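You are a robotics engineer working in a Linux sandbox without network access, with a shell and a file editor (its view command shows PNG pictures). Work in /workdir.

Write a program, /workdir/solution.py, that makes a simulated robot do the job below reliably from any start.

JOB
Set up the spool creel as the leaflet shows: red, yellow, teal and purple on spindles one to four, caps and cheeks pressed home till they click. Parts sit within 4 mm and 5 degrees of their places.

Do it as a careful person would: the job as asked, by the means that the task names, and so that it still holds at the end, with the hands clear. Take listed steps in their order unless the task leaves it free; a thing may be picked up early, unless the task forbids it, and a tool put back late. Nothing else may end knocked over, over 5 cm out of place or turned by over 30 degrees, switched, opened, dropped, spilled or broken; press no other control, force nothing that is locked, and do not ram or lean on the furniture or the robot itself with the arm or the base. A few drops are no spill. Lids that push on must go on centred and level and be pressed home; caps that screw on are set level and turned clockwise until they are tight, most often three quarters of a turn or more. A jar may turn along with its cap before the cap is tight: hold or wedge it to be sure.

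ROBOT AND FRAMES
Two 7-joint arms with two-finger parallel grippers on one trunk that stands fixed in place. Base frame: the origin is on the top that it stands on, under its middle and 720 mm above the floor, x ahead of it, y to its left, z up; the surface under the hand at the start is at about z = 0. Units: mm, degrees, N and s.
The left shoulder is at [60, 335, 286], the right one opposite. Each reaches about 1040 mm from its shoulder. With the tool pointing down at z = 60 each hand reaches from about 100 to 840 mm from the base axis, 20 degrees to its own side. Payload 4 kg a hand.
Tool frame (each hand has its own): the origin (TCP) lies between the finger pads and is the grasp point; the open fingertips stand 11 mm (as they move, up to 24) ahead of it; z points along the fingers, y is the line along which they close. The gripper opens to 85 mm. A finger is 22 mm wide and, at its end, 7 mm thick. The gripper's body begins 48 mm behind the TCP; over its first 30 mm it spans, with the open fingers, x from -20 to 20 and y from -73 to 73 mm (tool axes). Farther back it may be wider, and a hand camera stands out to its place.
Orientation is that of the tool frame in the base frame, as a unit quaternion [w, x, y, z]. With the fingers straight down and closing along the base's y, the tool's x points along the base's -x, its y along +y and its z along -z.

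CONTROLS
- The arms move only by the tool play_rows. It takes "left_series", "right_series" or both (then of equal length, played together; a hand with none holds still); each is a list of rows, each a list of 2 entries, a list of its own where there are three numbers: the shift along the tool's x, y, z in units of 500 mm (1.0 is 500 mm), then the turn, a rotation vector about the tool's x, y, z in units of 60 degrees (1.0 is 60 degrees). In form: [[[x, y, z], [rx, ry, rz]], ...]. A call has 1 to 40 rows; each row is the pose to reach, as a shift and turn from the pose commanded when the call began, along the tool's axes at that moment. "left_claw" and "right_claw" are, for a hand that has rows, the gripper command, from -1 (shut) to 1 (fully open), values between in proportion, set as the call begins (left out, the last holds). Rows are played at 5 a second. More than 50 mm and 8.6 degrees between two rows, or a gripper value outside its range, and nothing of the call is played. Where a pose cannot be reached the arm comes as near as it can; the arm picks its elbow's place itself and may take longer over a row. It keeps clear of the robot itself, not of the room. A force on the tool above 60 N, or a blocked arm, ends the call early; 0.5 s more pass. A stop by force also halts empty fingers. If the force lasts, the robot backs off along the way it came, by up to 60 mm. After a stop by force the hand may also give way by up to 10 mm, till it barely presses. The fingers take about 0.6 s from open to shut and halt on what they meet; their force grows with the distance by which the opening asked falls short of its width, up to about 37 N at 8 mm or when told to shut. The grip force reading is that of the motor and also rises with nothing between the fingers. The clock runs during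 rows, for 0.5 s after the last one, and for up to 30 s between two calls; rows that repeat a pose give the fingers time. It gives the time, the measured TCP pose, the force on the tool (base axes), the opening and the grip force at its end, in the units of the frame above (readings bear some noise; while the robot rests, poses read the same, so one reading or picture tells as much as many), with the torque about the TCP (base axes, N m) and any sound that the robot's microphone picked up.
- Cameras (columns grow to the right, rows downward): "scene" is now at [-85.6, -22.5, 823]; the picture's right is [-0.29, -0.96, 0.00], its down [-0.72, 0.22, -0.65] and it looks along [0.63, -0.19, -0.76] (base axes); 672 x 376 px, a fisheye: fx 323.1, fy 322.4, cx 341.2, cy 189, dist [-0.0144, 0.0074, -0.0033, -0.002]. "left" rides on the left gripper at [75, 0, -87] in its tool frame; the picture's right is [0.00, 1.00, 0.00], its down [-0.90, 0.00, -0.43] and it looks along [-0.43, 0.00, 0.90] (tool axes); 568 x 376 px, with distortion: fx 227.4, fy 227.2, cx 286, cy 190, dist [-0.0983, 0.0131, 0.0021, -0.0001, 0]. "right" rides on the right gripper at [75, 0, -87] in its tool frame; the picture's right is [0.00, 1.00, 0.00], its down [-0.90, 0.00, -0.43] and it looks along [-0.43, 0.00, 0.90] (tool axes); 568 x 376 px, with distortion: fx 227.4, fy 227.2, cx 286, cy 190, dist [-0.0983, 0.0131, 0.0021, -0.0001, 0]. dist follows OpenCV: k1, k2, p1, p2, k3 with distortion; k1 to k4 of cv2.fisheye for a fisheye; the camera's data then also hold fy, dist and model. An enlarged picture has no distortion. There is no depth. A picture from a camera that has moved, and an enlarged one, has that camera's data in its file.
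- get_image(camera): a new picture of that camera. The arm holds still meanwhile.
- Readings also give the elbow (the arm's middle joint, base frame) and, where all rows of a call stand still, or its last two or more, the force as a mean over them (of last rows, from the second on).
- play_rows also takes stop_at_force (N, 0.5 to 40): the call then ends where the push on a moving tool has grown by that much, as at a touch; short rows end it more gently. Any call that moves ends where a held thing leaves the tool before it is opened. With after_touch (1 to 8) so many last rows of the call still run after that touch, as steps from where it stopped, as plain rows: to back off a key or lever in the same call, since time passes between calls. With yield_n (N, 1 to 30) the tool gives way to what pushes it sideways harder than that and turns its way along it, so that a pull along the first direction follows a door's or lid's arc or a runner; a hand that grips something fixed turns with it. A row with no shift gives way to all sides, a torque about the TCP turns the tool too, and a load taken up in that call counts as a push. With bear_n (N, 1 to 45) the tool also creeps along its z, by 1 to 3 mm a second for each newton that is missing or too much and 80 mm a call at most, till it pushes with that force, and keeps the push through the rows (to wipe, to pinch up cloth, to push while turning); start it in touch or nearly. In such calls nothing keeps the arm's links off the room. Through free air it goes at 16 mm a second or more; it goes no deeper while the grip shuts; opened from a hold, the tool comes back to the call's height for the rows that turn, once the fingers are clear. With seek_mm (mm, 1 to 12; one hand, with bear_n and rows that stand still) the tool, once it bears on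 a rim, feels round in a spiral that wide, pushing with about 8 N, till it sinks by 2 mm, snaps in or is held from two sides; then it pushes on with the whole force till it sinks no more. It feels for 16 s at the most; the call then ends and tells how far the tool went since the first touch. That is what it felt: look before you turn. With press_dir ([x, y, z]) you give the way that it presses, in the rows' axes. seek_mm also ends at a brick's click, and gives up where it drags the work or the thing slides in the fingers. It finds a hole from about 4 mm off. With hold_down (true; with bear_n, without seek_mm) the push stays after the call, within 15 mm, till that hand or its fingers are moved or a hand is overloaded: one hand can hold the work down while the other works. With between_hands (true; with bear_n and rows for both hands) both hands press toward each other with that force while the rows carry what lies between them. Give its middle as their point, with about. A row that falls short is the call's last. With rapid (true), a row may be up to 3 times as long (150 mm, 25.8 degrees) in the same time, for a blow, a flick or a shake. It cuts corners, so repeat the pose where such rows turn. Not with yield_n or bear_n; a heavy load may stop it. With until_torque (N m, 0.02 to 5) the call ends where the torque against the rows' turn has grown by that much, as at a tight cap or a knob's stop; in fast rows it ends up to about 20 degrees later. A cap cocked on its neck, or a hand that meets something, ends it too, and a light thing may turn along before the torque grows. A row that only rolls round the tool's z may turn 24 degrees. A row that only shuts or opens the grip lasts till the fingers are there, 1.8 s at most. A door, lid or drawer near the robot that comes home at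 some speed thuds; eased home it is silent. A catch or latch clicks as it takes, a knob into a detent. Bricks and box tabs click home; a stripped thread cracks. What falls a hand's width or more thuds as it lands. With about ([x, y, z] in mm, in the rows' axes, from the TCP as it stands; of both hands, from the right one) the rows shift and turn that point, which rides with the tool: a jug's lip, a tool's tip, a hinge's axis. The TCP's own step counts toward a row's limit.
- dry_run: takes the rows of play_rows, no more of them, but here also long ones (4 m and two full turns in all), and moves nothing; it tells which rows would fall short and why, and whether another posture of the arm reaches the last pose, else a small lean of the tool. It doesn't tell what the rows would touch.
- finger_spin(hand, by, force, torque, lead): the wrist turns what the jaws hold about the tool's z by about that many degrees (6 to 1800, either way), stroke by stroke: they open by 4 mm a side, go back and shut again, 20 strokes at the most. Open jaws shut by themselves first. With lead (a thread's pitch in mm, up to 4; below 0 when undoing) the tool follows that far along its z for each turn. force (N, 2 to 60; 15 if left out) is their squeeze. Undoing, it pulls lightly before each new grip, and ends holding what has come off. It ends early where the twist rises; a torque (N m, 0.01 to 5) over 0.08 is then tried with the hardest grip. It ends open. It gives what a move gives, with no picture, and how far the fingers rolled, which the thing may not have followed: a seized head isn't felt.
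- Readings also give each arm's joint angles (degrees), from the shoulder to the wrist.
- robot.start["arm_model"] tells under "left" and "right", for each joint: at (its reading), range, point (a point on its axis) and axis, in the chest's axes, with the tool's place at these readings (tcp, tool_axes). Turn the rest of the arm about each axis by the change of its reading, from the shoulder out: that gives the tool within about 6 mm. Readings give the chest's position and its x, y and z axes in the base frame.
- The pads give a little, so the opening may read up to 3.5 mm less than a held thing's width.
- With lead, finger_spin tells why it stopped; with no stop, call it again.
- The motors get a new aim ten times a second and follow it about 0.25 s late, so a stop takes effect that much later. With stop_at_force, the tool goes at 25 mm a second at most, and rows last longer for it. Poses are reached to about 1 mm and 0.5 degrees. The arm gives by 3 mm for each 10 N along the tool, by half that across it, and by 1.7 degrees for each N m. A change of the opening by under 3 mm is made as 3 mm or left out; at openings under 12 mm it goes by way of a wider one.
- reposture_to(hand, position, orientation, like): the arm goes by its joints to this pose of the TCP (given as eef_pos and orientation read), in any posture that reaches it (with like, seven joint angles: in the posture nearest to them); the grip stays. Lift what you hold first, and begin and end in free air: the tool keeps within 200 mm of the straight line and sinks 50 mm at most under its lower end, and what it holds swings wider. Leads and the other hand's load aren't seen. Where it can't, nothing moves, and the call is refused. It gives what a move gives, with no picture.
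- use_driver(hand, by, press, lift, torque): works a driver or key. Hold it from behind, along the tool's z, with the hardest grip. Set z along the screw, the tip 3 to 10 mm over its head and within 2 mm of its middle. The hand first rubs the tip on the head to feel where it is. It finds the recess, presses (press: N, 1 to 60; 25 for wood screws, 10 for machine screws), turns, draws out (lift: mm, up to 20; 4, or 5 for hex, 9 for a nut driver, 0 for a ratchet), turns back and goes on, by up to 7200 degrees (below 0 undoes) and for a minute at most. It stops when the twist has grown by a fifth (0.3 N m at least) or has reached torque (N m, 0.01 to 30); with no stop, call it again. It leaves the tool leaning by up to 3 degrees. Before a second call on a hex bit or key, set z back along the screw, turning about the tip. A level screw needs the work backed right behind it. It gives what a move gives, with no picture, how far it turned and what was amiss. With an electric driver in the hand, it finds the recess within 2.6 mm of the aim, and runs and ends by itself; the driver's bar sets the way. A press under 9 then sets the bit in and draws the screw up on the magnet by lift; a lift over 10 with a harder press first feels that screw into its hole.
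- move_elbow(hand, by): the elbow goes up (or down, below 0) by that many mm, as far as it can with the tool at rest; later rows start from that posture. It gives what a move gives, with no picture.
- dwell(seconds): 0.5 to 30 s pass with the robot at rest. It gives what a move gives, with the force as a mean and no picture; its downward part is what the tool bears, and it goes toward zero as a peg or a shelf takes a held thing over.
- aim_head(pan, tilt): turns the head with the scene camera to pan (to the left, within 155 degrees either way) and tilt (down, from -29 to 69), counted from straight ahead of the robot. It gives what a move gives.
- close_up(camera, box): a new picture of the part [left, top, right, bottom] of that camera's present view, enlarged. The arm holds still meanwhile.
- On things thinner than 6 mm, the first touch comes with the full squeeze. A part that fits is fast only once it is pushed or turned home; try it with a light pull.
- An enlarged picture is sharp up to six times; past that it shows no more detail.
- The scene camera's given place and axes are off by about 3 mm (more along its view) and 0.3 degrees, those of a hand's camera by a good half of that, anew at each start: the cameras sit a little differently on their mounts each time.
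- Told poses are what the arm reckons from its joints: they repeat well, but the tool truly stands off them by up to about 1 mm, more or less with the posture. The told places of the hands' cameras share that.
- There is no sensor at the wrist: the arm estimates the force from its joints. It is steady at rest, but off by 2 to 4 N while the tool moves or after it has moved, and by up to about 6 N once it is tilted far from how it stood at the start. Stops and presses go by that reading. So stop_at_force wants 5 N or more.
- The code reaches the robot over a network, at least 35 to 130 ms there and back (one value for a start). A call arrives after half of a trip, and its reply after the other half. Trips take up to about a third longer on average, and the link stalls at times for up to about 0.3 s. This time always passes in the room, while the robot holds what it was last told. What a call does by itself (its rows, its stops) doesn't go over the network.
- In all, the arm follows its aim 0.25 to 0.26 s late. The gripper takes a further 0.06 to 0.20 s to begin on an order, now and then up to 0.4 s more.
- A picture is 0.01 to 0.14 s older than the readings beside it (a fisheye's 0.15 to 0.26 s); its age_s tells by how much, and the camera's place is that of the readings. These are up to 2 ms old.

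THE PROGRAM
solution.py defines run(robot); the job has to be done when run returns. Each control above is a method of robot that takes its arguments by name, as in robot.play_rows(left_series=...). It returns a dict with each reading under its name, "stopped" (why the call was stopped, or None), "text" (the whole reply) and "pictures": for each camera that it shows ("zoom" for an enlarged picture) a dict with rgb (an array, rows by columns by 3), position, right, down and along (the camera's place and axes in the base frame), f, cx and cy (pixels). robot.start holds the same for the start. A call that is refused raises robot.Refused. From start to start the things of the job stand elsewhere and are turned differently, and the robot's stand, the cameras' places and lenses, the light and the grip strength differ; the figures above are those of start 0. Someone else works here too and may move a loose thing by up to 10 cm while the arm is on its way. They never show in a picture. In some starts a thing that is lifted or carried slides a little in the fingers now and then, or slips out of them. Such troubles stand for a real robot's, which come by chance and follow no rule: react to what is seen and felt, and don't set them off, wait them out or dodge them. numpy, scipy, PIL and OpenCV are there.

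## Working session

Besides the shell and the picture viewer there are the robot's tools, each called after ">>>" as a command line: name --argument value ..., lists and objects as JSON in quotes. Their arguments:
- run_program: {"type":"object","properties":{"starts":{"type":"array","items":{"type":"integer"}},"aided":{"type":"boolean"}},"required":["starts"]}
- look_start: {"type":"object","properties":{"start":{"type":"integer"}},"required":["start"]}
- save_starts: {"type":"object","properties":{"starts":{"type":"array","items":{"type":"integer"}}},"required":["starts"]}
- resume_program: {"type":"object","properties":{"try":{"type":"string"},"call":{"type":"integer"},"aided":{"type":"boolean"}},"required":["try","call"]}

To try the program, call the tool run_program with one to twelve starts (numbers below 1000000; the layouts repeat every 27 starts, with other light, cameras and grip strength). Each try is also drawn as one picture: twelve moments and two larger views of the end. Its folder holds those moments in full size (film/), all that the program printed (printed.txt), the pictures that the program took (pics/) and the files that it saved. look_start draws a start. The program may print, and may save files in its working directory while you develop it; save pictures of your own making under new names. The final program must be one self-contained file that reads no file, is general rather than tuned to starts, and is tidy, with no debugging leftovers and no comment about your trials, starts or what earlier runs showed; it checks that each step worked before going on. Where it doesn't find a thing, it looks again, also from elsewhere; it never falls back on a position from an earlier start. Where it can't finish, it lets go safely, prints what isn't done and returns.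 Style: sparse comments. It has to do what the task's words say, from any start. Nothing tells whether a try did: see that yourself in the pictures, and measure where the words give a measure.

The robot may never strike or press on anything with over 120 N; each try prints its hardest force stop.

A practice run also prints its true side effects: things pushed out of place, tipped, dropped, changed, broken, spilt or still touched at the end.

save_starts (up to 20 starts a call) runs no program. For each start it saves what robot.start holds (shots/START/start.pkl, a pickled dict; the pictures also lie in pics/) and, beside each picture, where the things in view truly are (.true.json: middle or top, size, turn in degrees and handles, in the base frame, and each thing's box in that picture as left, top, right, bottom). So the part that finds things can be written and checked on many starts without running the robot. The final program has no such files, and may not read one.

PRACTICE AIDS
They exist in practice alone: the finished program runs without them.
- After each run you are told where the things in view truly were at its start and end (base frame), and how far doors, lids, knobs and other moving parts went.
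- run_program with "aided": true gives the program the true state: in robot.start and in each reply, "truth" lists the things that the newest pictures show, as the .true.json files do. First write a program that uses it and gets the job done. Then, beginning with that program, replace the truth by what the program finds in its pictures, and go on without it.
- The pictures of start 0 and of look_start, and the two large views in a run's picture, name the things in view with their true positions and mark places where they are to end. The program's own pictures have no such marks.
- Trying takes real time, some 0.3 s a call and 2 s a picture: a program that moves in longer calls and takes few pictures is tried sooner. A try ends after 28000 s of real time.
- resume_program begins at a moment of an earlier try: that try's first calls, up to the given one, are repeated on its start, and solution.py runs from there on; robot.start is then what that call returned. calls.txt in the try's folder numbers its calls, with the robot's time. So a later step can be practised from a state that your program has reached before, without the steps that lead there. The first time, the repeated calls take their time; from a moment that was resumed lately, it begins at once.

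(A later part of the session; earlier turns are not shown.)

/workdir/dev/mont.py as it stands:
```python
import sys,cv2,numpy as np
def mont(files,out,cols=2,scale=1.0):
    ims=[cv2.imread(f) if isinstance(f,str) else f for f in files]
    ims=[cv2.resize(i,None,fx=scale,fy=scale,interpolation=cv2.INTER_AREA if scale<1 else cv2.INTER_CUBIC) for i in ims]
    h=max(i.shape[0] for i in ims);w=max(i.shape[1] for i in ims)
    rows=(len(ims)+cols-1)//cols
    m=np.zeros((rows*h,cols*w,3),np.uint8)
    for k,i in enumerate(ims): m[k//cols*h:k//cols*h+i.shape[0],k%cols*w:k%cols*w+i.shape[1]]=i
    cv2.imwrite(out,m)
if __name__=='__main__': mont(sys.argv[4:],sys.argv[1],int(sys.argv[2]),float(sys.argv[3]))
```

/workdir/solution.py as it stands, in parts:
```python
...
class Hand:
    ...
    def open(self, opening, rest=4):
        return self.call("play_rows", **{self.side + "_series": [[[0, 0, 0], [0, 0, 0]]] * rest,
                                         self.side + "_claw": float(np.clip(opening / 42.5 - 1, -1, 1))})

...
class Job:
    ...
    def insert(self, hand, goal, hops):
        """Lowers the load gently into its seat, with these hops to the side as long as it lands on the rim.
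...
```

>>> run_program --starts '[135,111,117,122,125,127]'

```text
start 135: the program ran to its end; ended at 1089 s after 540 calls; force stops 0; side effects: none; picture: runs/047_start135/film.png
truly, at the start (base frame, mm): creel base middle [319.0, -182.0, 58.0], turned -89.0 degrees; felt brake washer middle [244.0, 212.0, 19.0], turned -90.0 degrees; red yarn spool middle [95.0, 89.0, 35.0], turned -173.0 degrees; felt brake washer middle [298.0, 212.0, 19.0], turned -90.0 degrees; yellow yarn spool middle [314.0, 29.0, 35.0], turned -17.0 degrees; felt brake washer middle [352.0, 212.0, 19.0], turned -90.0 degrees; teal yarn spool middle [153.0, -105.0, 35.0], turned 117.0 degrees; felt brake washer middle [406.0, 212.0, 19.0], turned -90.0 degrees; purple yarn spool middle [337.0, 132.0, 35.0], turned 86.0 degrees; tension bar middle [289.0, -488.0, 21.0], turned -99.0 degrees; tension bar middle [281.0, -543.0, 21.0], turned -99.0 degrees; reed middle [272.0, -598.0, 47.0], turned -9.0 degrees; stop cap middle [421.0, 367.0, 10.0], turned -92.0 degrees; stop cap middle [123.0, 25.0, 10.0], turned 32.0 degrees; stop cap middle [526.0, 72.0, 10.0], turned 118.0 degrees; stop cap middle [269.0, 339.0, 10.0], turned -72.0 degrees
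truly, at the end (base frame, mm): creel base middle [319.0, -182.0, 58.0], turned -89.0 degrees; felt brake washer middle [364.0, -75.0, 28.0], turned -168.0 degrees; red yarn spool middle [364.0, -75.0, 65.0], turned 129.0 degrees; felt brake washer middle [365.0, -146.0, 28.0], turned -153.0 degrees; yellow yarn spool middle [365.0, -146.0, 65.0], turned -60.0 degrees; felt brake washer middle [369.0, -286.0, 28.0], turned 66.0 degrees; teal yarn spool middle [368.0, -216.0, 65.0], turned -137.0 degrees; felt brake washer middle [367.0, -216.0, 28.0], turned -149.0 degrees; purple yarn spool middle [369.0, -285.0, 65.0], turned 57.0 degrees; tension bar middle [301.0, -183.0, 66.0], turned 1.0 degrees; tension bar middle [258.0, -184.0, 66.0], turned 1.0 degrees; reed middle [279.0, -184.0, 68.0], turned 91.0 degrees; stop cap middle [365.0, -146.0, 113.0], turned 179.0 degrees; stop cap middle [364.0, -76.0, 113.0], turned -159.0 degrees; stop cap middle [367.0, -216.0, 113.0], turned 89.0 degrees; stop cap middle [368.0, -286.0, 113.0], turned 124.0 degrees
The creel is set up.

start 111: the program ran to its end; ended at 994 s after 495 calls; force stops 0; side effects: none; picture: runs/047_start111/film.png
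truly, at the start (base frame, mm): creel base middle [338.0, 94.0, 58.0], turned -90.0 degrees; felt brake washer middle [244.0, 462.0, 19.0], turned -90.0 degrees; red yarn spool middle [179.0, 242.0, 35.0], turned 104.0 degrees; felt brake washer middle [298.0, 462.0, 19.0], turned -90.0 degrees; yellow yarn spool middle [264.0, 338.0, 35.0], turned 65.0 degrees; felt brake washer middle [352.0, 462.0, 19.0], turned -90.0 degrees; teal yarn spool middle [171.0, 117.0, 35.0], turned -57.0 degrees; felt brake washer middle [406.0, 462.0, 19.0], turned -90.0 degrees; purple yarn spool middle [262.0, 611.0, 35.0], turned -137.0 degrees; tension bar middle [271.0, -238.0, 21.0], turned -76.0 degrees; tension bar middle [284.0, -291.0, 21.0], turned -76.0 degrees; reed middle [297.0, -345.0, 47.0], turned 14.0 degrees; stop cap middle [338.0, 300.0, 10.0], turned -146.0 degrees; stop cap middle [369.0, 369.0, 10.0], turned -12.0 degrees; stop cap middle [362.0, 609.0, 10.0], turned -31.0 degrees; stop cap middle [586.0, 420.0, 10.0], turned 137.0 degrees
truly, at the end (base frame, mm): creel base middle [338.0, 94.0, 58.0], turned -90.0 degrees; felt brake washer middle [385.0, 59.0, 28.0], turned -179.0 degrees; red yarn spool middle [383.0, 198.0, 65.0], turned 122.0 degrees; felt brake washer middle [385.0, 198.0, 28.0], turned -15.0 degrees; yellow yarn spool middle [385.0, 130.0, 65.0], turned 83.0 degrees; felt brake washer middle [385.0, -10.0, 28.0], turned -42.0 degrees; teal yarn spool middle [385.0, 59.0, 65.0], turned -116.0 degrees; felt brake washer middle [384.0, 129.0, 28.0], turned -137.0 degrees; purple yarn spool middle [386.0, -11.0, 65.0], turned 119.0 degrees; tension bar middle [319.0, 94.0, 66.0], turned 0.0 degrees; tension bar middle [277.0,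 94.0, 66.0], turned 0.0 degrees; reed middle [298.0, 93.0, 68.0], turned 90.0 degrees; stop cap middle [386.0, -11.0, 113.0], turned -131.0 degrees; stop cap middle [384.0, 199.0, 113.0], turned -41.0 degrees; stop cap middle [385.0, 59.0, 113.0], turned 180.0 degrees; stop cap middle [385.0, 129.0, 113.0], turned 63.0 degrees
The creel is set up.

start 117: the program ran to its end; ended at 976 s after 486 calls; force stops 0; side effects: none; picture: runs/047_start117/film.png
truly, at the start (base frame, mm): creel base middle [342.0, -174.0, 58.0], turned -82.0 degrees; felt brake washer middle [244.0, 212.0, 19.0], turned -90.0 degrees; red yarn spool middle [112.0, 208.0, 35.0], turned 55.0 degrees; felt brake washer middle [298.0, 212.0, 19.0], turned -90.0 degrees; yellow yarn spool middle [314.0, 130.0, 35.0], turned -116.0 degrees; felt brake washer middle [352.0, 212.0, 19.0], turned -90.0 degrees; teal yarn spool middle [454.0, 109.0, 35.0], turned -171.0 degrees; felt brake washer middle [406.0, 212.0, 19.0], turned -90.0 degrees; purple yarn spool middle [240.0, 37.0, 35.0], turned 29.0 degrees; tension bar middle [259.0, -470.0, 21.0], turned -102.0 degrees; tension bar middle [247.0, -523.0, 21.0], turned -102.0 degrees; reed middle [235.0, -578.0, 47.0], turned -12.0 degrees; stop cap middle [200.0, 121.0, 10.0], turned -10.0 degrees; stop cap middle [280.0, 377.0, 10.0], turned 117.0 degrees; stop cap middle [553.0, 259.0, 10.0], turned 126.0 degrees; stop cap middle [387.0, 64.0, 10.0], turned 134.0 degrees
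truly, at the end (base frame, mm): creel base middle [342.0, -174.0, 58.0], turned -82.0 degrees; felt brake washer middle [374.0, -64.0, 28.0], turned -168.0 degrees; red yarn spool middle [374.0, -65.0, 65.0], turned 17.0 degrees; felt brake washer middle [393.0, -203.0, 28.0], turned -128.0 degrees; yellow yarn spool middle [385.0, -133.0, 65.0], turned -137.0 degrees; felt brake washer middle [402.0, -272.0, 28.0], turned -140.0 degrees; teal yarn spool middle [393.0, -203.0, 65.0], turned -179.0 degrees; felt brake washer middle [384.0, -134.0, 28.0], turned 62.0 degrees; purple yarn spool middle [402.0, -272.0, 65.0], turned -39.0 degrees; tension bar middle [323.0, -177.0, 66.0], turned 8.0 degrees; tension bar middle [281.0, -182.0, 66.0], turned 8.0 degrees; reed middle [302.0, -179.0, 68.0], turned 98.0 degrees; stop cap middle [374.0, -64.0, 113.0], turned -92.0 degrees; stop cap middle [384.0, -133.0, 113.0], turned 170.0 degrees; stop cap middle [402.0, -272.0, 113.0], turned 134.0 degrees; stop cap middle [393.0, -203.0, 113.0], turned 81.0 degrees
The creel is set up.

start 122: the program ran to its end; ended at 1055 s after 521 calls; force stops 0; side effects: none; picture: runs/047_start122/film.png
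truly, at the start (base frame, mm): creel base middle [353.0, 132.0, 58.0], turned -86.0 degrees; felt brake washer middle [291.0, 523.0, 19.0], turned -91.0 degrees; red yarn spool middle [321.0, 340.0, 35.0], turned -25.0 degrees; felt brake washer middle [345.0, 522.0, 19.0], turned -91.0 degrees; yellow yarn spool middle [162.0, 42.0, 35.0], turned 66.0 degrees; felt brake washer middle [399.0, 522.0, 19.0], turned -91.0 degrees; teal yarn spool middle [394.0, 663.0, 35.0], turned -19.0 degrees; felt brake washer middle [453.0, 521.0, 19.0], turned -91.0 degrees; purple yarn spool middle [597.0, 388.0, 35.0], turned 159.0 degrees; tension bar middle [285.0, -190.0, 21.0], turned -68.0 degrees; tension bar middle [306.0, -241.0, 21.0], turned -68.0 degrees; reed middle [327.0, -293.0, 47.0], turned 22.0 degrees; stop cap middle [123.0, 659.0, 10.0], turned 19.0 degrees; stop cap middle [235.0, 709.0, 10.0], turned 25.0 degrees; stop cap middle [146.0, 361.0, 10.0], turned 114.0 degrees; slotted cheek middle [199.0, -150.0, 43.0], turned -68.0 degrees
truly, at the end (base frame, mm): creel base middle [353.0, 132.0, 58.0], turned -86.0 degrees; felt brake washer middle [398.0, 170.0, 28.0], turned -159.0 degrees; red yarn spool middle [392.0, 239.0, 65.0], turned -27.0 degrees; felt brake washer middle [408.0, 30.0, 28.0], turned 166.0 degrees; yellow yarn spool middle [398.0, 171.0, 65.0], turned -6.0 degrees; felt brake washer middle [392.0, 239.0, 28.0], turned -19.0 degrees; teal yarn spool middle [402.0, 100.0, 65.0], turned -44.0 degrees; felt brake washer middle [402.0, 100.0, 28.0], turned -137.0 degrees; purple yarn spool middle [409.0, 31.0, 65.0], turned -78.0 degrees; tension bar middle [335.0, 130.0, 66.0], turned 4.0 degrees; tension bar middle [293.0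, 128.0, 66.0], turned -176.0 degrees; reed middle [314.0, 129.0, 68.0], turned 94.0 degrees; stop cap middle [397.0, 170.0, 113.0], turned -82.0 degrees; stop cap middle [392.0, 240.0, 113.0], turned -75.0 degrees; stop cap middle [403.0, 100.0, 113.0], turned 73.0 degrees; stop cap middle [408.0, 30.0, 113.0], turned 85.0 degrees
The creel is set up.

start 125: the program ran to its end; ended at 1040 s after 530 calls; force stops 0; side effects: none; picture: runs/047_start125/film.png
truly, at the start (base frame, mm): creel base middle [203.0, 20.0, 58.0], turned -87.0 degrees; felt brake washer middle [132.0, 416.0, 19.0], turned -83.0 degrees; red yarn spool middle [355.0, 230.0, 35.0], turned -111.0 degrees; felt brake washer middle [186.0, 422.0, 19.0], turned -83.0 degrees; yellow yarn spool middle [225.0, 264.0, 35.0], turned 101.0 degrees; felt brake washer middle [239.0, 428.0, 19.0], turned -83.0 degrees; teal yarn spool middle [432.0, 316.0, 35.0], turned -94.0 degrees; felt brake washer middle [293.0, 434.0, 19.0], turned -83.0 degrees; purple yarn spool middle [390.0, 30.0, 35.0], turned -1.0 degrees; tension bar middle [298.0, -290.0, 21.0], turned -88.0 degrees; tension bar middle [300.0, -345.0, 21.0], turned -88.0 degrees; reed middle [303.0, -400.0, 47.0], turned 2.0 degrees; stop cap middle [462.0, 551.0, 10.0], turned 40.0 degrees; stop cap middle [369.0, 373.0, 10.0], turned 73.0 degrees; stop cap middle [29.0, 196.0, 10.0], turned 96.0 degrees; stop cap middle [360.0, 317.0, 10.0], turned 177.0 degrees
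truly, at the end (base frame, mm): creel base middle [203.0, 20.0, 58.0], turned -87.0 degrees; red yarn spool middle [246.0, 128.0, 65.0], turned -139.0 degrees; yellow yarn spool middle [248.0, 56.0, 65.0], turned 93.0 degrees; teal yarn spool middle [252.0, -13.0, 65.0], turned 158.0 degrees; felt brake washer middle [248.0, 57.0, 28.0], turned -21.0 degrees; purple yarn spool middle [254.0, -83.0, 65.0], turned -28.0 degrees; tension bar middle [184.0, 19.0, 66.0], turned 2.0 degrees; tension bar middle [141.0, 17.0, 66.0], turned -177.0 degrees; reed middle [162.0, 18.0, 68.0], turned 92.0 degrees; stop cap middle [245.0, 127.0, 113.0], turned -2.0 degrees; stop cap middle [248.0, 58.0, 113.0], turned 1.0 degrees; stop cap middle [254.0, -82.0, 113.0], turned 23.0 degrees; stop cap middle [251.0, -12.0, 113.0], turned -121.0 degrees; slotted cheek middle [158.0, 119.0, 47.0], turned -87.0 degrees; slotted cheek middle [167.0, -81.0, 47.0], turned -87.0 degrees
The creel is set up.

start 127: the program ran to its end; ended at 928 s after 474 calls; force stops 0; side effects: none; picture: runs/047_start127/film.png
truly, at the start (base frame, mm): creel base middle [227.0, -40.0, 58.0], turned 0.0 degrees; felt brake washer middle [239.0, 410.0, 19.0], turned -90.0 degrees; red yarn spool middle [341.0, 122.0, 35.0], turned -135.0 degrees; felt brake washer middle [293.0, 410.0, 19.0], turned -90.0 degrees; yellow yarn spool middle [174.0, 318.0, 35.0], turned -63.0 degrees; felt brake washer middle [347.0, 410.0, 19.0], turned -90.0 degrees; teal yarn spool middle [378.0, 275.0, 35.0], turned -19.0 degrees; felt brake washer middle [401.0, 411.0, 19.0], turned -90.0 degrees; purple yarn spool middle [261.0, 294.0, 35.0], turned -73.0 degrees; tension bar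 middle [321.0, -264.0, 21.0], turned -87.0 degrees; tension bar middle [323.0, -319.0, 21.0], turned -87.0 degrees; reed middle [326.0, -374.0, 47.0], turned 3.0 degrees; stop cap middle [465.0, 552.0, 10.0], turned 92.0 degrees; stop cap middle [493.0, 507.0, 10.0], turned 102.0 degrees; stop cap middle [188.0, 94.0, 10.0], turned 141.0 degrees; stop cap middle [153.0, 401.0, 10.0], turned 85.0 degrees
truly, at the end (base frame, mm): creel base middle [227.0, -40.0, 58.0], turned 0.0 degrees; felt brake washer middle [331.0, 7.0, 28.0], turned -75.0 degrees; red yarn spool middle [121.0, 8.0, 65.0], turned -90.0 degrees; felt brake washer middle [261.0, 8.0, 28.0], turned -154.0 degrees; yellow yarn spool middle [192.0, 8.0, 65.0], turned -49.0 degrees; felt brake washer middle [191.0, 7.0, 28.0], turned -154.0 degrees; teal yarn spool middle [261.0, 8.0, 65.0], turned 42.0 degrees; felt brake washer middle [121.0, 7.0, 28.0], turned 140.0 degrees; purple yarn spool middle [332.0, 7.0, 65.0], turned -58.0 degrees; tension bar middle [226.0, -58.0, 66.0], turned -90.0 degrees; tension bar middle [226.0, -100.0, 66.0], turned -90.0 degrees; reed middle [226.0, -80.0, 68.0], turned 0.0 degrees; stop cap middle [262.0, 7.0, 113.0], turned -13.0 degrees; stop cap middle [192.0, 7.0, 113.0], turned -19.0 degrees; stop cap middle [332.0, 7.0, 113.0], turned 81.0 degrees; stop cap middle [122.0, 7.0, 113.0], turned 115.0 degrees
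The creel is set up.
```

```bash
md5sum /workdir/solution.py
```

```text
ffcd2dd8e0244fcf5a22a00aef6c6c92  /workdir/solution.py
```

>>> run_program --starts '[109,120,130,134]'

```text
start 109: the program ran to its end; ended at 956 s after 496 calls; force stops 0; side effects: none; picture: runs/048_start109/film.png
truly, at the start (base frame, mm): creel base middle [247.0, -164.0, 58.0], turned 98.0 degrees; felt brake washer middle [248.0, 219.0, 19.0], turned -94.0 degrees; red yarn spool middle [125.0, 65.0, 35.0], turned -139.0 degrees; felt brake washer middle [302.0, 215.0, 19.0], turned -94.0 degrees; yellow yarn spool middle [254.0, 63.0, 35.0], turned 51.0 degrees; felt brake washer middle [356.0, 211.0, 19.0], turned -94.0 degrees; teal yarn spool middle [510.0, 88.0, 35.0], turned -104.0 degrees; felt brake washer middle [410.0, 207.0, 19.0], turned -94.0 degrees; purple yarn spool middle [428.0, 61.0, 35.0], turned -25.0 degrees; tension bar middle [319.0, -486.0, 21.0], turned -87.0 degrees; tension bar middle [322.0, -541.0, 21.0], turned -87.0 degrees; reed middle [326.0, -597.0, 47.0], turned 3.0 degrees; stop cap middle [477.0, 226.0, 10.0], turned -26.0 degrees; stop cap middle [109.0, 254.0, 10.0], turned -82.0 degrees; stop cap middle [389.0, 369.0, 10.0], turned 95.0 degrees; stop cap middle [173.0, 151.0, 10.0], turned 41.0 degrees
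truly, at the end (base frame, mm): creel base middle [247.0, -164.0, 58.0], turned 98.0 degrees; felt brake washer middle [206.0, -205.0, 28.0], turned -60.0 degrees; red yarn spool middle [214.0, -274.0, 65.0], turned -77.0 degrees; felt brake washer middle [214.0, -275.0, 28.0], turned -55.0 degrees; yellow yarn spool middle [205.0, -206.0, 65.0], turned 118.0 degrees; felt brake washer middle [196.0, -136.0, 28.0], turned -105.0 degrees; teal yarn spool middle [195.0, -136.0, 65.0], turned -112.0 degrees; felt brake washer middle [186.0, -67.0, 28.0], turned -135.0 degrees; purple yarn spool middle [186.0, -67.0, 65.0], turned -77.0 degrees; tension bar middle [266.0, -161.0, 66.0], turned 8.0 degrees; tension bar middle [308.0, -157.0, 66.0], turned 8.0 degrees; reed middle [287.0, -160.0, 68.0], turned 98.0 degrees; stop cap middle [187.0, -67.0, 113.0], turned -121.0 degrees; stop cap middle [205.0, -205.0, 113.0], turned -18.0 degrees; stop cap middle [196.0, -136.0, 113.0], turned -48.0 degrees; stop cap middle [215.0, -275.0, 113.0], turned 19.0 degrees
The creel is set up.

start 120: the program ran to its end; ended at 1109 s after 554 calls; force stops 0; side effects: none; picture: runs/048_start120/film.png
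truly, at the start (base frame, mm): creel base middle [331.0, 142.0, 58.0], turned -87.0 degrees; felt brake washer middle [236.0, 513.0, 19.0], turned -84.0 degrees; red yarn spool middle [86.0, 201.0, 35.0], turned -102.0 degrees; felt brake washer middle [290.0, 518.0, 19.0], turned -84.0 degrees; yellow yarn spool middle [179.0, 187.0, 35.0], turned 179.0 degrees; felt brake washer middle [343.0, 523.0, 19.0], turned -84.0 degrees; teal yarn spool middle [279.0, 391.0, 35.0], turned -63.0 degrees; felt brake washer middle [397.0, 529.0, 19.0], turned -84.0 degrees; purple yarn spool middle [380.0, 405.0, 35.0], turned 50.0 degrees; tension bar middle [322.0, -148.0, 21.0], turned -97.0 degrees; tension bar middle [315.0, -203.0, 21.0], turned -97.0 degrees; reed middle [309.0, -258.0, 47.0], turned -7.0 degrees; stop cap middle [154.0, 300.0, 10.0], turned 159.0 degrees; stop cap middle [477.0, 547.0, 10.0], turned 19.0 degrees; stop cap middle [369.0, 335.0, 10.0], turned -175.0 degrees; stop cap middle [514.0, 351.0, 10.0], turned 162.0 degrees
truly, at the end (base frame, mm): creel base middle [331.0, 142.0, 58.0], turned -87.0 degrees; red yarn spool middle [372.0, 250.0, 65.0], turned -159.0 degrees; felt brake washer middle [384.0, 39.0, 28.0], turned 145.0 degrees; yellow yarn spool middle [377.0, 179.0, 65.0], turned 137.0 degrees; felt brake washer middle [373.0, 249.0, 28.0], turned -35.0 degrees; teal yarn spool middle [379.0, 109.0, 65.0], turned -45.0 degrees; felt brake washer middle [376.0, 179.0, 28.0], turned 171.0 degrees; purple yarn spool middle [383.0, 40.0, 65.0], turned -22.0 degrees; tension bar middle [312.0, 139.0, 66.0], turned -177.0 degrees; tension bar middle [270.0, 139.0, 66.0], turned 3.0 degrees; reed middle [291.0, 138.0, 68.0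], turned 93.0 degrees; stop cap middle [376.0, 179.0, 113.0], turned 131.0 degrees; stop cap middle [380.0, 109.0, 113.0], turned -83.0 degrees; stop cap middle [383.0, 39.0, 113.0], turned 97.0 degrees; stop cap middle [373.0, 249.0, 113.0], turned 133.0 degrees; slotted cheek middle [286.0, 240.0, 47.0], turned -87.0 degrees
The creel is set up.

start 130: the program ran to its end; ended at 1049 s after 534 calls; force stops 0; side effects: none; picture: runs/048_start130/film.png
truly, at the start (base frame, mm): creel base middle [284.0, 70.0, 58.0], turned -87.0 degrees; felt brake washer middle [294.0, 365.0, 19.0], turned -85.0 degrees; red yarn spool middle [167.0, 352.0, 35.0], turned 52.0 degrees; felt brake washer middle [348.0, 370.0, 19.0], turned -85.0 degrees; yellow yarn spool middle [147.0, -28.0, 35.0], turned -84.0 degrees; felt brake washer middle [401.0, 375.0, 19.0], turned -85.0 degrees; teal yarn spool middle [27.0, 160.0, 35.0], turned -78.0 degrees; felt brake washer middle [455.0, 380.0, 19.0], turned -85.0 degrees; purple yarn spool middle [277.0, 281.0, 35.0], turned -7.0 degrees; tension bar middle [249.0, -236.0, 21.0], turned -93.0 degrees; tension bar middle [246.0, -290.0, 21.0], turned -93.0 degrees; reed middle [243.0, -346.0, 47.0], turned -3.0 degrees; stop cap middle [541.0, 459.0, 10.0], turned 87.0 degrees; stop cap middle [300.0, 499.0, 10.0], turned 179.0 degrees; stop cap middle [289.0, 576.0, 10.0], turned 67.0 degrees; slotted cheek middle [188.0, -163.0, 43.0], turned -93.0 degrees
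truly, at the end (base frame, mm): creel base middle [284.0, 70.0, 58.0], turned -87.0 degrees; felt brake washer middle [337.0, -33.0, 28.0], turned 66.0 degrees; red yarn spool middle [326.0, 177.0, 65.0], turned 40.0 degrees; felt brake washer middle [326.0, 177.0, 28.0], turned -80.0 degrees; yellow yarn spool middle [329.0, 106.0, 65.0], turned -81.0 degrees; felt brake washer middle [329.0, 107.0, 28.0], turned -127.0 degrees; teal yarn spool middle [332.0, 37.0, 65.0], turned -165.0 degrees; felt brake washer middle [332.0, 37.0, 28.0], turned -171.0 degrees; purple yarn spool middle [337.0, -32.0, 65.0], turned -21.0 degrees; tension bar middle [265.0, 70.0, 66.0], turned 3.0 degrees; tension bar middle [223.0, 68.0, 66.0], turned -177.0 degrees; reed middle [245.0, 68.0, 68.0], turned 93.0 degrees; stop cap middle [336.0, -33.0, 113.0], turned 30.0 degrees; stop cap middle [333.0, 37.0, 113.0], turned 108.0 degrees; stop cap middle [326.0, 177.0, 113.0], turned -119.0 degrees; stop cap middle [329.0, 107.0, 113.0], turned -19.0 degrees
The creel is set up.

start 134: the program ran to its end; ended at 939 s after 481 calls; force stops 0; side effects: none; picture: runs/048_start134/film.png
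truly, at the start (base frame, mm): creel base middle [330.0, 33.0, 58.0], turned -86.0 degrees; felt brake washer middle [223.0, 407.0, 19.0], turned -93.0 degrees; red yarn spool middle [631.0, 342.0, 35.0], turned 82.0 degrees; felt brake washer middle [277.0, 404.0, 19.0], turned -93.0 degrees; yellow yarn spool middle [118.0, 65.0, 35.0], turned -77.0 degrees; felt brake washer middle [331.0, 400.0, 19.0], turned -93.0 degrees; teal yarn spool middle [351.0, 303.0, 35.0], turned -2.0 degrees; felt brake washer middle [384.0, 397.0, 19.0], turned -93.0 degrees; purple yarn spool middle [181.0, 148.0, 35.0], turned 47.0 degrees; tension bar middle [275.0, -285.0, 21.0], turned -80.0 degrees; tension bar middle [285.0, -340.0, 21.0], turned -80.0 degrees; reed middle [294.0, -394.0, 47.0], turned 10.0 degrees; stop cap middle [276.0, 234.0, 10.0], turned 48.0 degrees; stop cap middle [495.0, 363.0, 10.0], turned -64.0 degrees; stop cap middle [70.0, 253.0, 10.0], turned -142.0 degrees; stop cap middle [175.0, 328.0, 10.0], turned 151.0 degrees
truly, at the end (base frame, mm): creel base middle [330.0, 33.0, 58.0], turned -86.0 degrees; felt brake washer middle [383.0, -68.0, 28.0], turned -103.0 degrees; red yarn spool middle [369.0, 141.0, 65.0], turned 10.0 degrees; felt brake washer middle [374.0, 71.0, 28.0], turned -161.0 degrees; yellow yarn spool middle [374.0, 72.0, 65.0], turned -148.0 degrees; felt brake washer middle [378.0, 1.0, 28.0], turned -2.0 degrees; teal yarn spool middle [377.0, 1.0, 65.0], turned 32.0 degrees; felt brake washer middle [370.0, 141.0, 28.0], turned -72.0 degrees; purple yarn spool middle [383.0, -68.0, 65.0], turned 6.0 degrees; tension bar middle [311.0, 32.0, 66.0], turned 4.0 degrees; tension bar middle [269.0, 28.0, 66.0], turned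 4.0 degrees; reed middle [290.0, 30.0, 68.0], turned 94.0 degrees; stop cap middle [370.0, 141.0, 113.0], turned 21.0 degrees; stop cap middle [383.0, -69.0, 113.0], turned -151.0 degrees; stop cap middle [379.0, 1.0, 113.0], turned -153.0 degrees; stop cap middle [374.0, 71.0, 113.0], turned 154.0 degrees
The creel is set up.
```

```bash
cd /workdir; md5sum solution.py runs/04[78]_*/solution.py | awk '{print $1}' | sort | uniq -c; cat > /tmp/d.py <<'EOF'
import glob,re,cv2,sys
sys.path.insert(0,'/workdir/dev')
from mont import mont
ims=[]
for r in sorted(glob.glob('/workdir/runs/04[78]_*')):
    L=[l.split() for l in open(r+'/calls.txt')]
    s=''.join({'play_rows':'p','reposture_to':'r','close_up':'c'}.get(l[3],'-') for l in L)
    # drop travel, write runs of calls as counts
    t=re.sub(r'r+','r',s); t=re.sub(r'p+',lambda m:str(len(m[0])),t)
    print(r[-8:],len(s),'pics',s.count('c'),'\n ',t)
    f=sorted(glob.glob(r+'/pics/*_zoom.png'))[-1]; im=cv2.resize(cv2.imread(f),(568,376)); cv2.putText(im,r[-3:],(8,40),0,1.3,(0,255,255),3); ims.append(im)
mont(ims,'/tmp/a.png',4,0.8)
EOF
python3 /tmp/d.py
```

```text
     11 ffcd2dd8e0244fcf5a22a00aef6c6c92
start111 495 pics 135 
  r--cccrcrcrcrcrcrcrcrcrccr1cc1c4rccc6cr1cc1c4rccc5cr1cc1c4rccc7cr1cc1c4rccc6cr1cc1c4rccc7cr1cc1c4rccc5cr1cc1c4rccc5cr1cc1c4rccc6cr1cc1c4rccc5c1r6cr1cc1c4rccc7c1r6cr1cc1c4rccc5c1r6cr1cc1c4rccc7c1r6crcr1c1c4rccc5c1r6cr1c1c4rccc5c1r5cr1c1c4rcc7crcr1c1c4rcc7crcr1c1c4rccc5crcr
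start117 486 pics 137 
  r--cccrcrcrcrcrcrcrcrcrcccr1cc1c4rccc6cr1cc1c4rccc5cr1cc1c4rccc5cr1cc1c4rccc7cr1cc1c4rccc7cr1cc1c4rccc7cr1cc1c4rccc5cr1cc1c4rccc5cr1cc1c4rccc6c1r6cr1cc1c4rccc5c1r6crcr1cc1c4rccc5c1r6cr1cc1c4rccc6c1r6crcrccr1c1c4rccc5c1r6cr1c1c4rccc7cr1c1c4rcc6crcr1c1c4rcc5crcr1c1c4rcc5crcr
start122 521 pics 139 
  r--cccrcrcrcrcrcrcrcrcrccr1cc1c4rccc7cr1cc1c4rccc6cr1cc1c4rccc5cr1cc1c4rccc7cr1cc1c4rccc7cr1cc1c4rccc5cr1cc1c4rccc6cr1cc1c1rcrcr1cc1c4rccc7cr1cc1c4rccc7c1r6cr1cc1c4rccc5c1r6cr1cc1c4rccc7c1r6cr1cc1c4rccc5c1r6crcr1c1c4rccc6c1r5cr1c1c4rccc5c1r6cr1c1c4rcc7crcr1c1c4rcc6crcr1c1c4rcc7crcr
start125 530 pics 150 
  r--cccrccrccrccrccrccrcrcrcrcrcrcrccrcrccr1cc1c4rccc5cr1cc1c4rccc5cr1cc1c4rccc7cr1cc1c4rccc7cr1cc1c4rccc6cr1cc1c4rccc6cr1cc1c1rcrcr1cc1c4rccc6cr1cc1c4rccc7cr1cc1c4rccc7c1r6cr1cc1c4rccc7c7cr1cc1c4rccc7c1r6cr1cc1c4rccc6c1r6crcr1c1c4rccc5c1r6cr1c1c4rccc6c1r5cr1c1c4rcc5crcr1c1c4rcc6crcr1c1c4rcc6crcr
start127 474 pics 136 
  r--cccrcrcrcrccrcrcrcrcrccr1cc1c4rccc6cr1cc1c4rccc5cr1cc1c4rccc7cr1cc1c4rccc5cr1cc1c4rccc5cr1cc1c4rccc5cr1cc1c4rccc7cr1cc1c4rccc6cr1cc1c4rccc5c1r6cr1cc1c4rccc5c1r6cr1cc1c4rccc5c1r6cr1cc1c4rccc5c7crcr1c1c4rccc5c1r6cr1c1c4rccc6c1r6cr1c1c4rcc6crcr1c1c4rcc5crcr1c1c4rccc7crcr
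start135 540 pics 151 
  r--cccrcrcrcrcrcrcrcrcrccr1cc1c4rccc7cr1cc1c4rccc5cr1cc1c4rccc5cr1cc1c4rccc6cr1cc1c4rccc5cr1cc1c4rccc6cr1cc1c4rccc5rccc5cr1cc1c4rccc5cr1cc1c4rcrcr1cc1c4cr4r1cc1c4rccc5c1r6cr1cc1c4rccc7c1r6cr1cc1c1rcrcr1cc1c4rccc7c1r6cr1cc1c4rccc6c1r6crcr1c1c4rccc5c1r6cr1c1c4rccc5c1r5cr1c1c4rcc7crcr1c1c4rcc5crcr1c1c4rcc7crcr
start109 496 pics 142 
  r--cccrcrcrcrcrcrcrcrcrccr1cc1c4rccc5cr1cc1c4rccc5cr1cc1c4rccc7cr1cc1c4rccc5cr1cc1c4rccc7cr1cc1c4rccc5cr1cc1c4rccc5cr1cc1c4rccc7cr1cc1c4rccc5c1r6cr1cc1c4rccc5c1r6cr1cc1c4rccc5c1r6cr1cc1c1rcrcrcrcrcr1cc1c4rccc7c1r6crcr1c1c4rccc7c1r5cr1c1c4rccc5c1r6cr1c1c4rcc5crcr1c1c4rcc6crcr1c1c4rcc5crcr
start120 554 pics 153 
  r--cccrcrcrcrcrcrcrcrcrccr1cc1c4rccc6cr1cc1c4rccc5cr1cc1c4rccc5cr1cc1c4rccc5cr1cc1c4rccc7cr1cc1c4rccc5cr1cc1c4rccc5crcrcrcrcrcrcrcrcrcrcrcrcrcrcr1cc1c4rccc5cr1cc1c4rccc7c1r6cr1cc1c4rccc5c1r6cr1cc1c4rccc5c1r6cr1cc1c4rccc7c7crcr1c1c4rccc7c7cr1c1c4rccc7c1r5cr1c1c4rcc6crcr1c1c4rcc6crcr1c1c4rcc4c1rcc4c6c7crcr
start130 534 pics 146 
  r--cccrcrcrcrcrcrcrcrcrccr1cc1c4rccc5cr1cc1c4rccc5cr1cc1c4rccc5cr1cc1c4rccc5cr1cc1c4rccc7cr1cc1c4rccc7cr1cc1c4rccc6cr1cc1c4rccc5cr1cc1c1rcrcr1cc1c4rccc5c1r6cr1cc1c4rccc6c1r6cr1cc1c4rccc5c7cr1cc1c4rccc5c1r6crcr1c1c4rccc7c1r6cr1c1c4rccc5c1r6cr1c1c4rcc5crcr1c1c4rcc5crcr1c1c4rcc5crcr1cc1c4rcc7crcr
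start134 481 pics 134 
  r--cccrcrcrcrcrcrcrcrcrccr1cc1c4rccc5cr1cc1c4rccc7cr1cc1c4rccc7cr1cc1c4rccc5cr1cc1c4rccc5cr1cc1c4rccc5cr1cc1c4rccc6cr1cc1c4rccc6cr1cc1c4rccc5c1r6cr1cc1c4rccc5c1r6cr1cc1c4rccc7c1r6cr1cc1c4rccc5c1r6crcr1c1c4rccc6c1r6cr1c1c4rccc7c1r5cr1c1c4rcc5crcr1c1c4rcc7crcr1c1c4rcc5crcr
```

View /tmp/a.png

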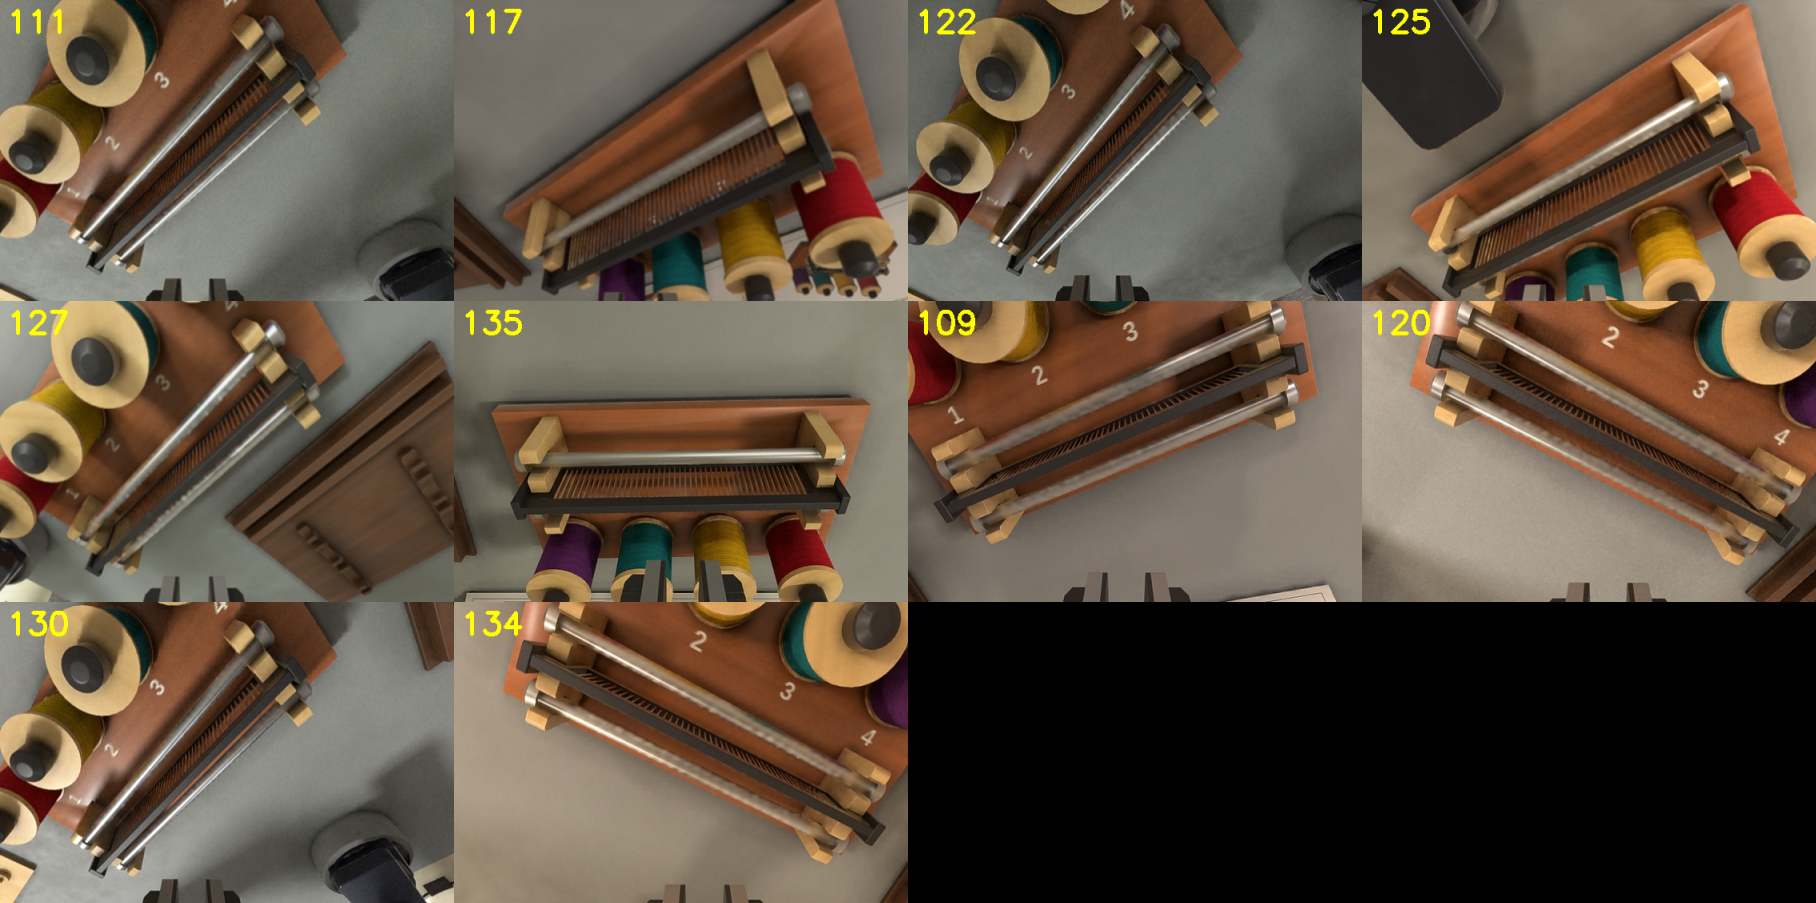

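View /workdir/runs/048_start120/film.png

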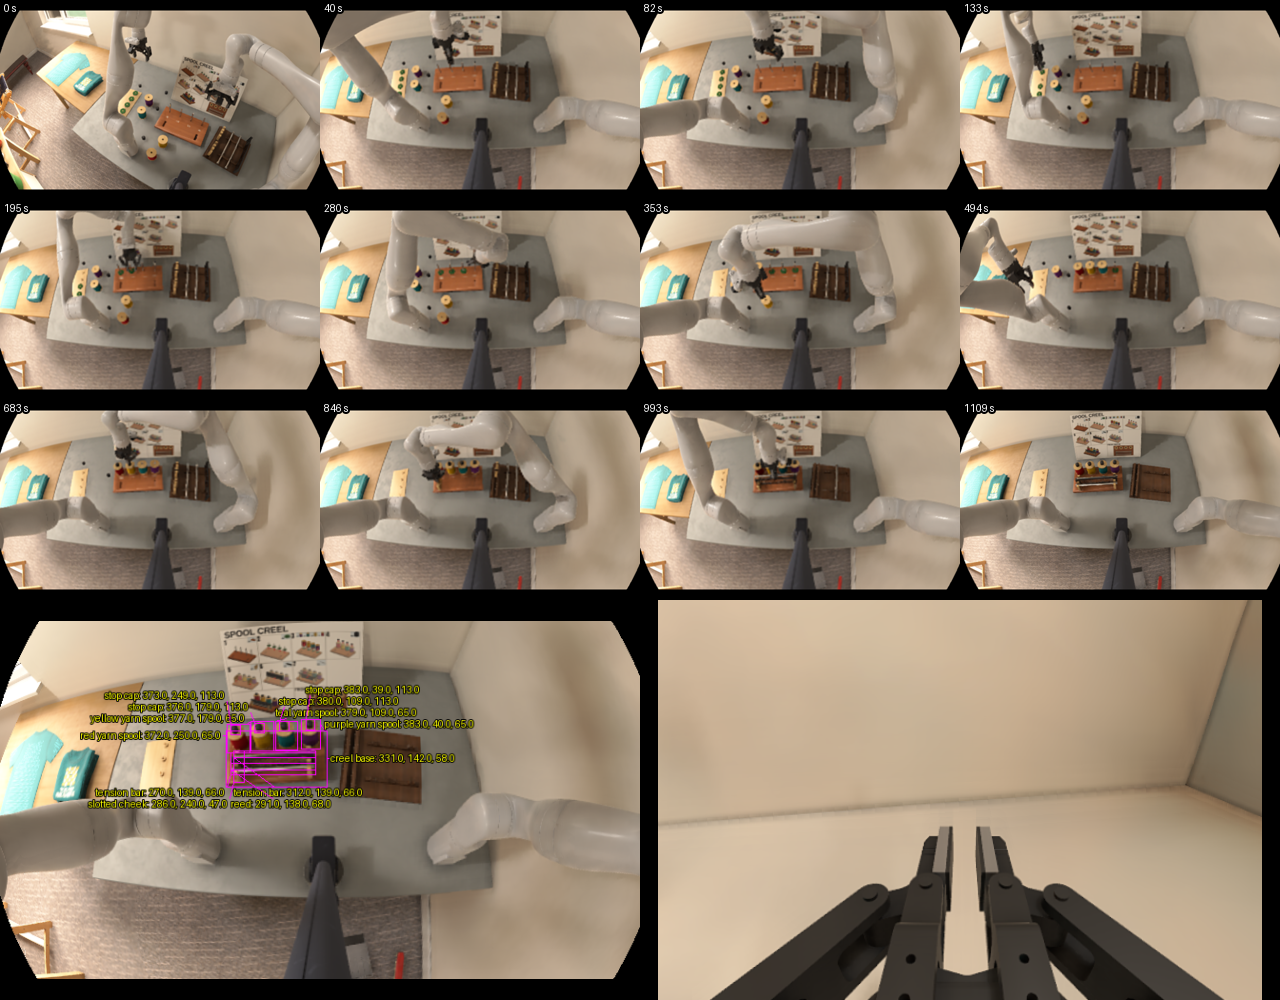

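```bash
cd /workdir; cat > /tmp/d2.py <<'EOF'
import glob,re,cv2,sys,numpy as np
sys.path.insert(0,'/workdir/dev')
from mont import mont
def strip(run,pat,before,n,nth=0):
    r=glob.glob(f'/workdir/runs/04[78]_start{run}')[0]
    L=[l.split() for l in open(r+'/calls.txt')]
    s=''.join({'play_rows':'p','reposture_to':'r','close_up':'c'}.get(l[3],'-') for l in L)
    t=re.sub(r'r+','r',s); t=re.sub(r'p+',lambda m:str(len(m[0])),t)
    at=[m.start() for m in re.finditer(pat,t)][nth]
    k=t[:at].count('c')-before; fs=sorted(glob.glob(r+'/pics/*_zoom.png')); out=[]
    for f in fs[k:k+n]:
        im=cv2.resize(cv2.imread(f),(568,376)); cv2.putText(im,f'{run}:'+f.split('/')[-1][:3],(8,40),0,1.3,(0,255,255),3); out.append(im)
    return out+[np.zeros((376,568,3),'u1')]*(n-len(out))
ims=strip(122,'1cc1c1r',0,7)+strip(125,'1cc1c1r',0,7)+strip(135,'1cc1c1r',0,7)+strip(109,'1cc1c1r',0,7)+strip(130,'1cc1c1r',0,7)
mont(ims,'/tmp/a.png',7,0.48)
ims=strip(135,'ccc5rccc5',0,7)+strip(135,'1cc1c4rcrcr',0,14)+strip(120,'rcc4c1r',1,14)[:14]+strip(130,'rcc5crcr1cc',0,14)
mont(ims,'/tmp/b.png',7,0.48)
EOF
python3 /tmp/d2.py
```

```text
(no output)
```

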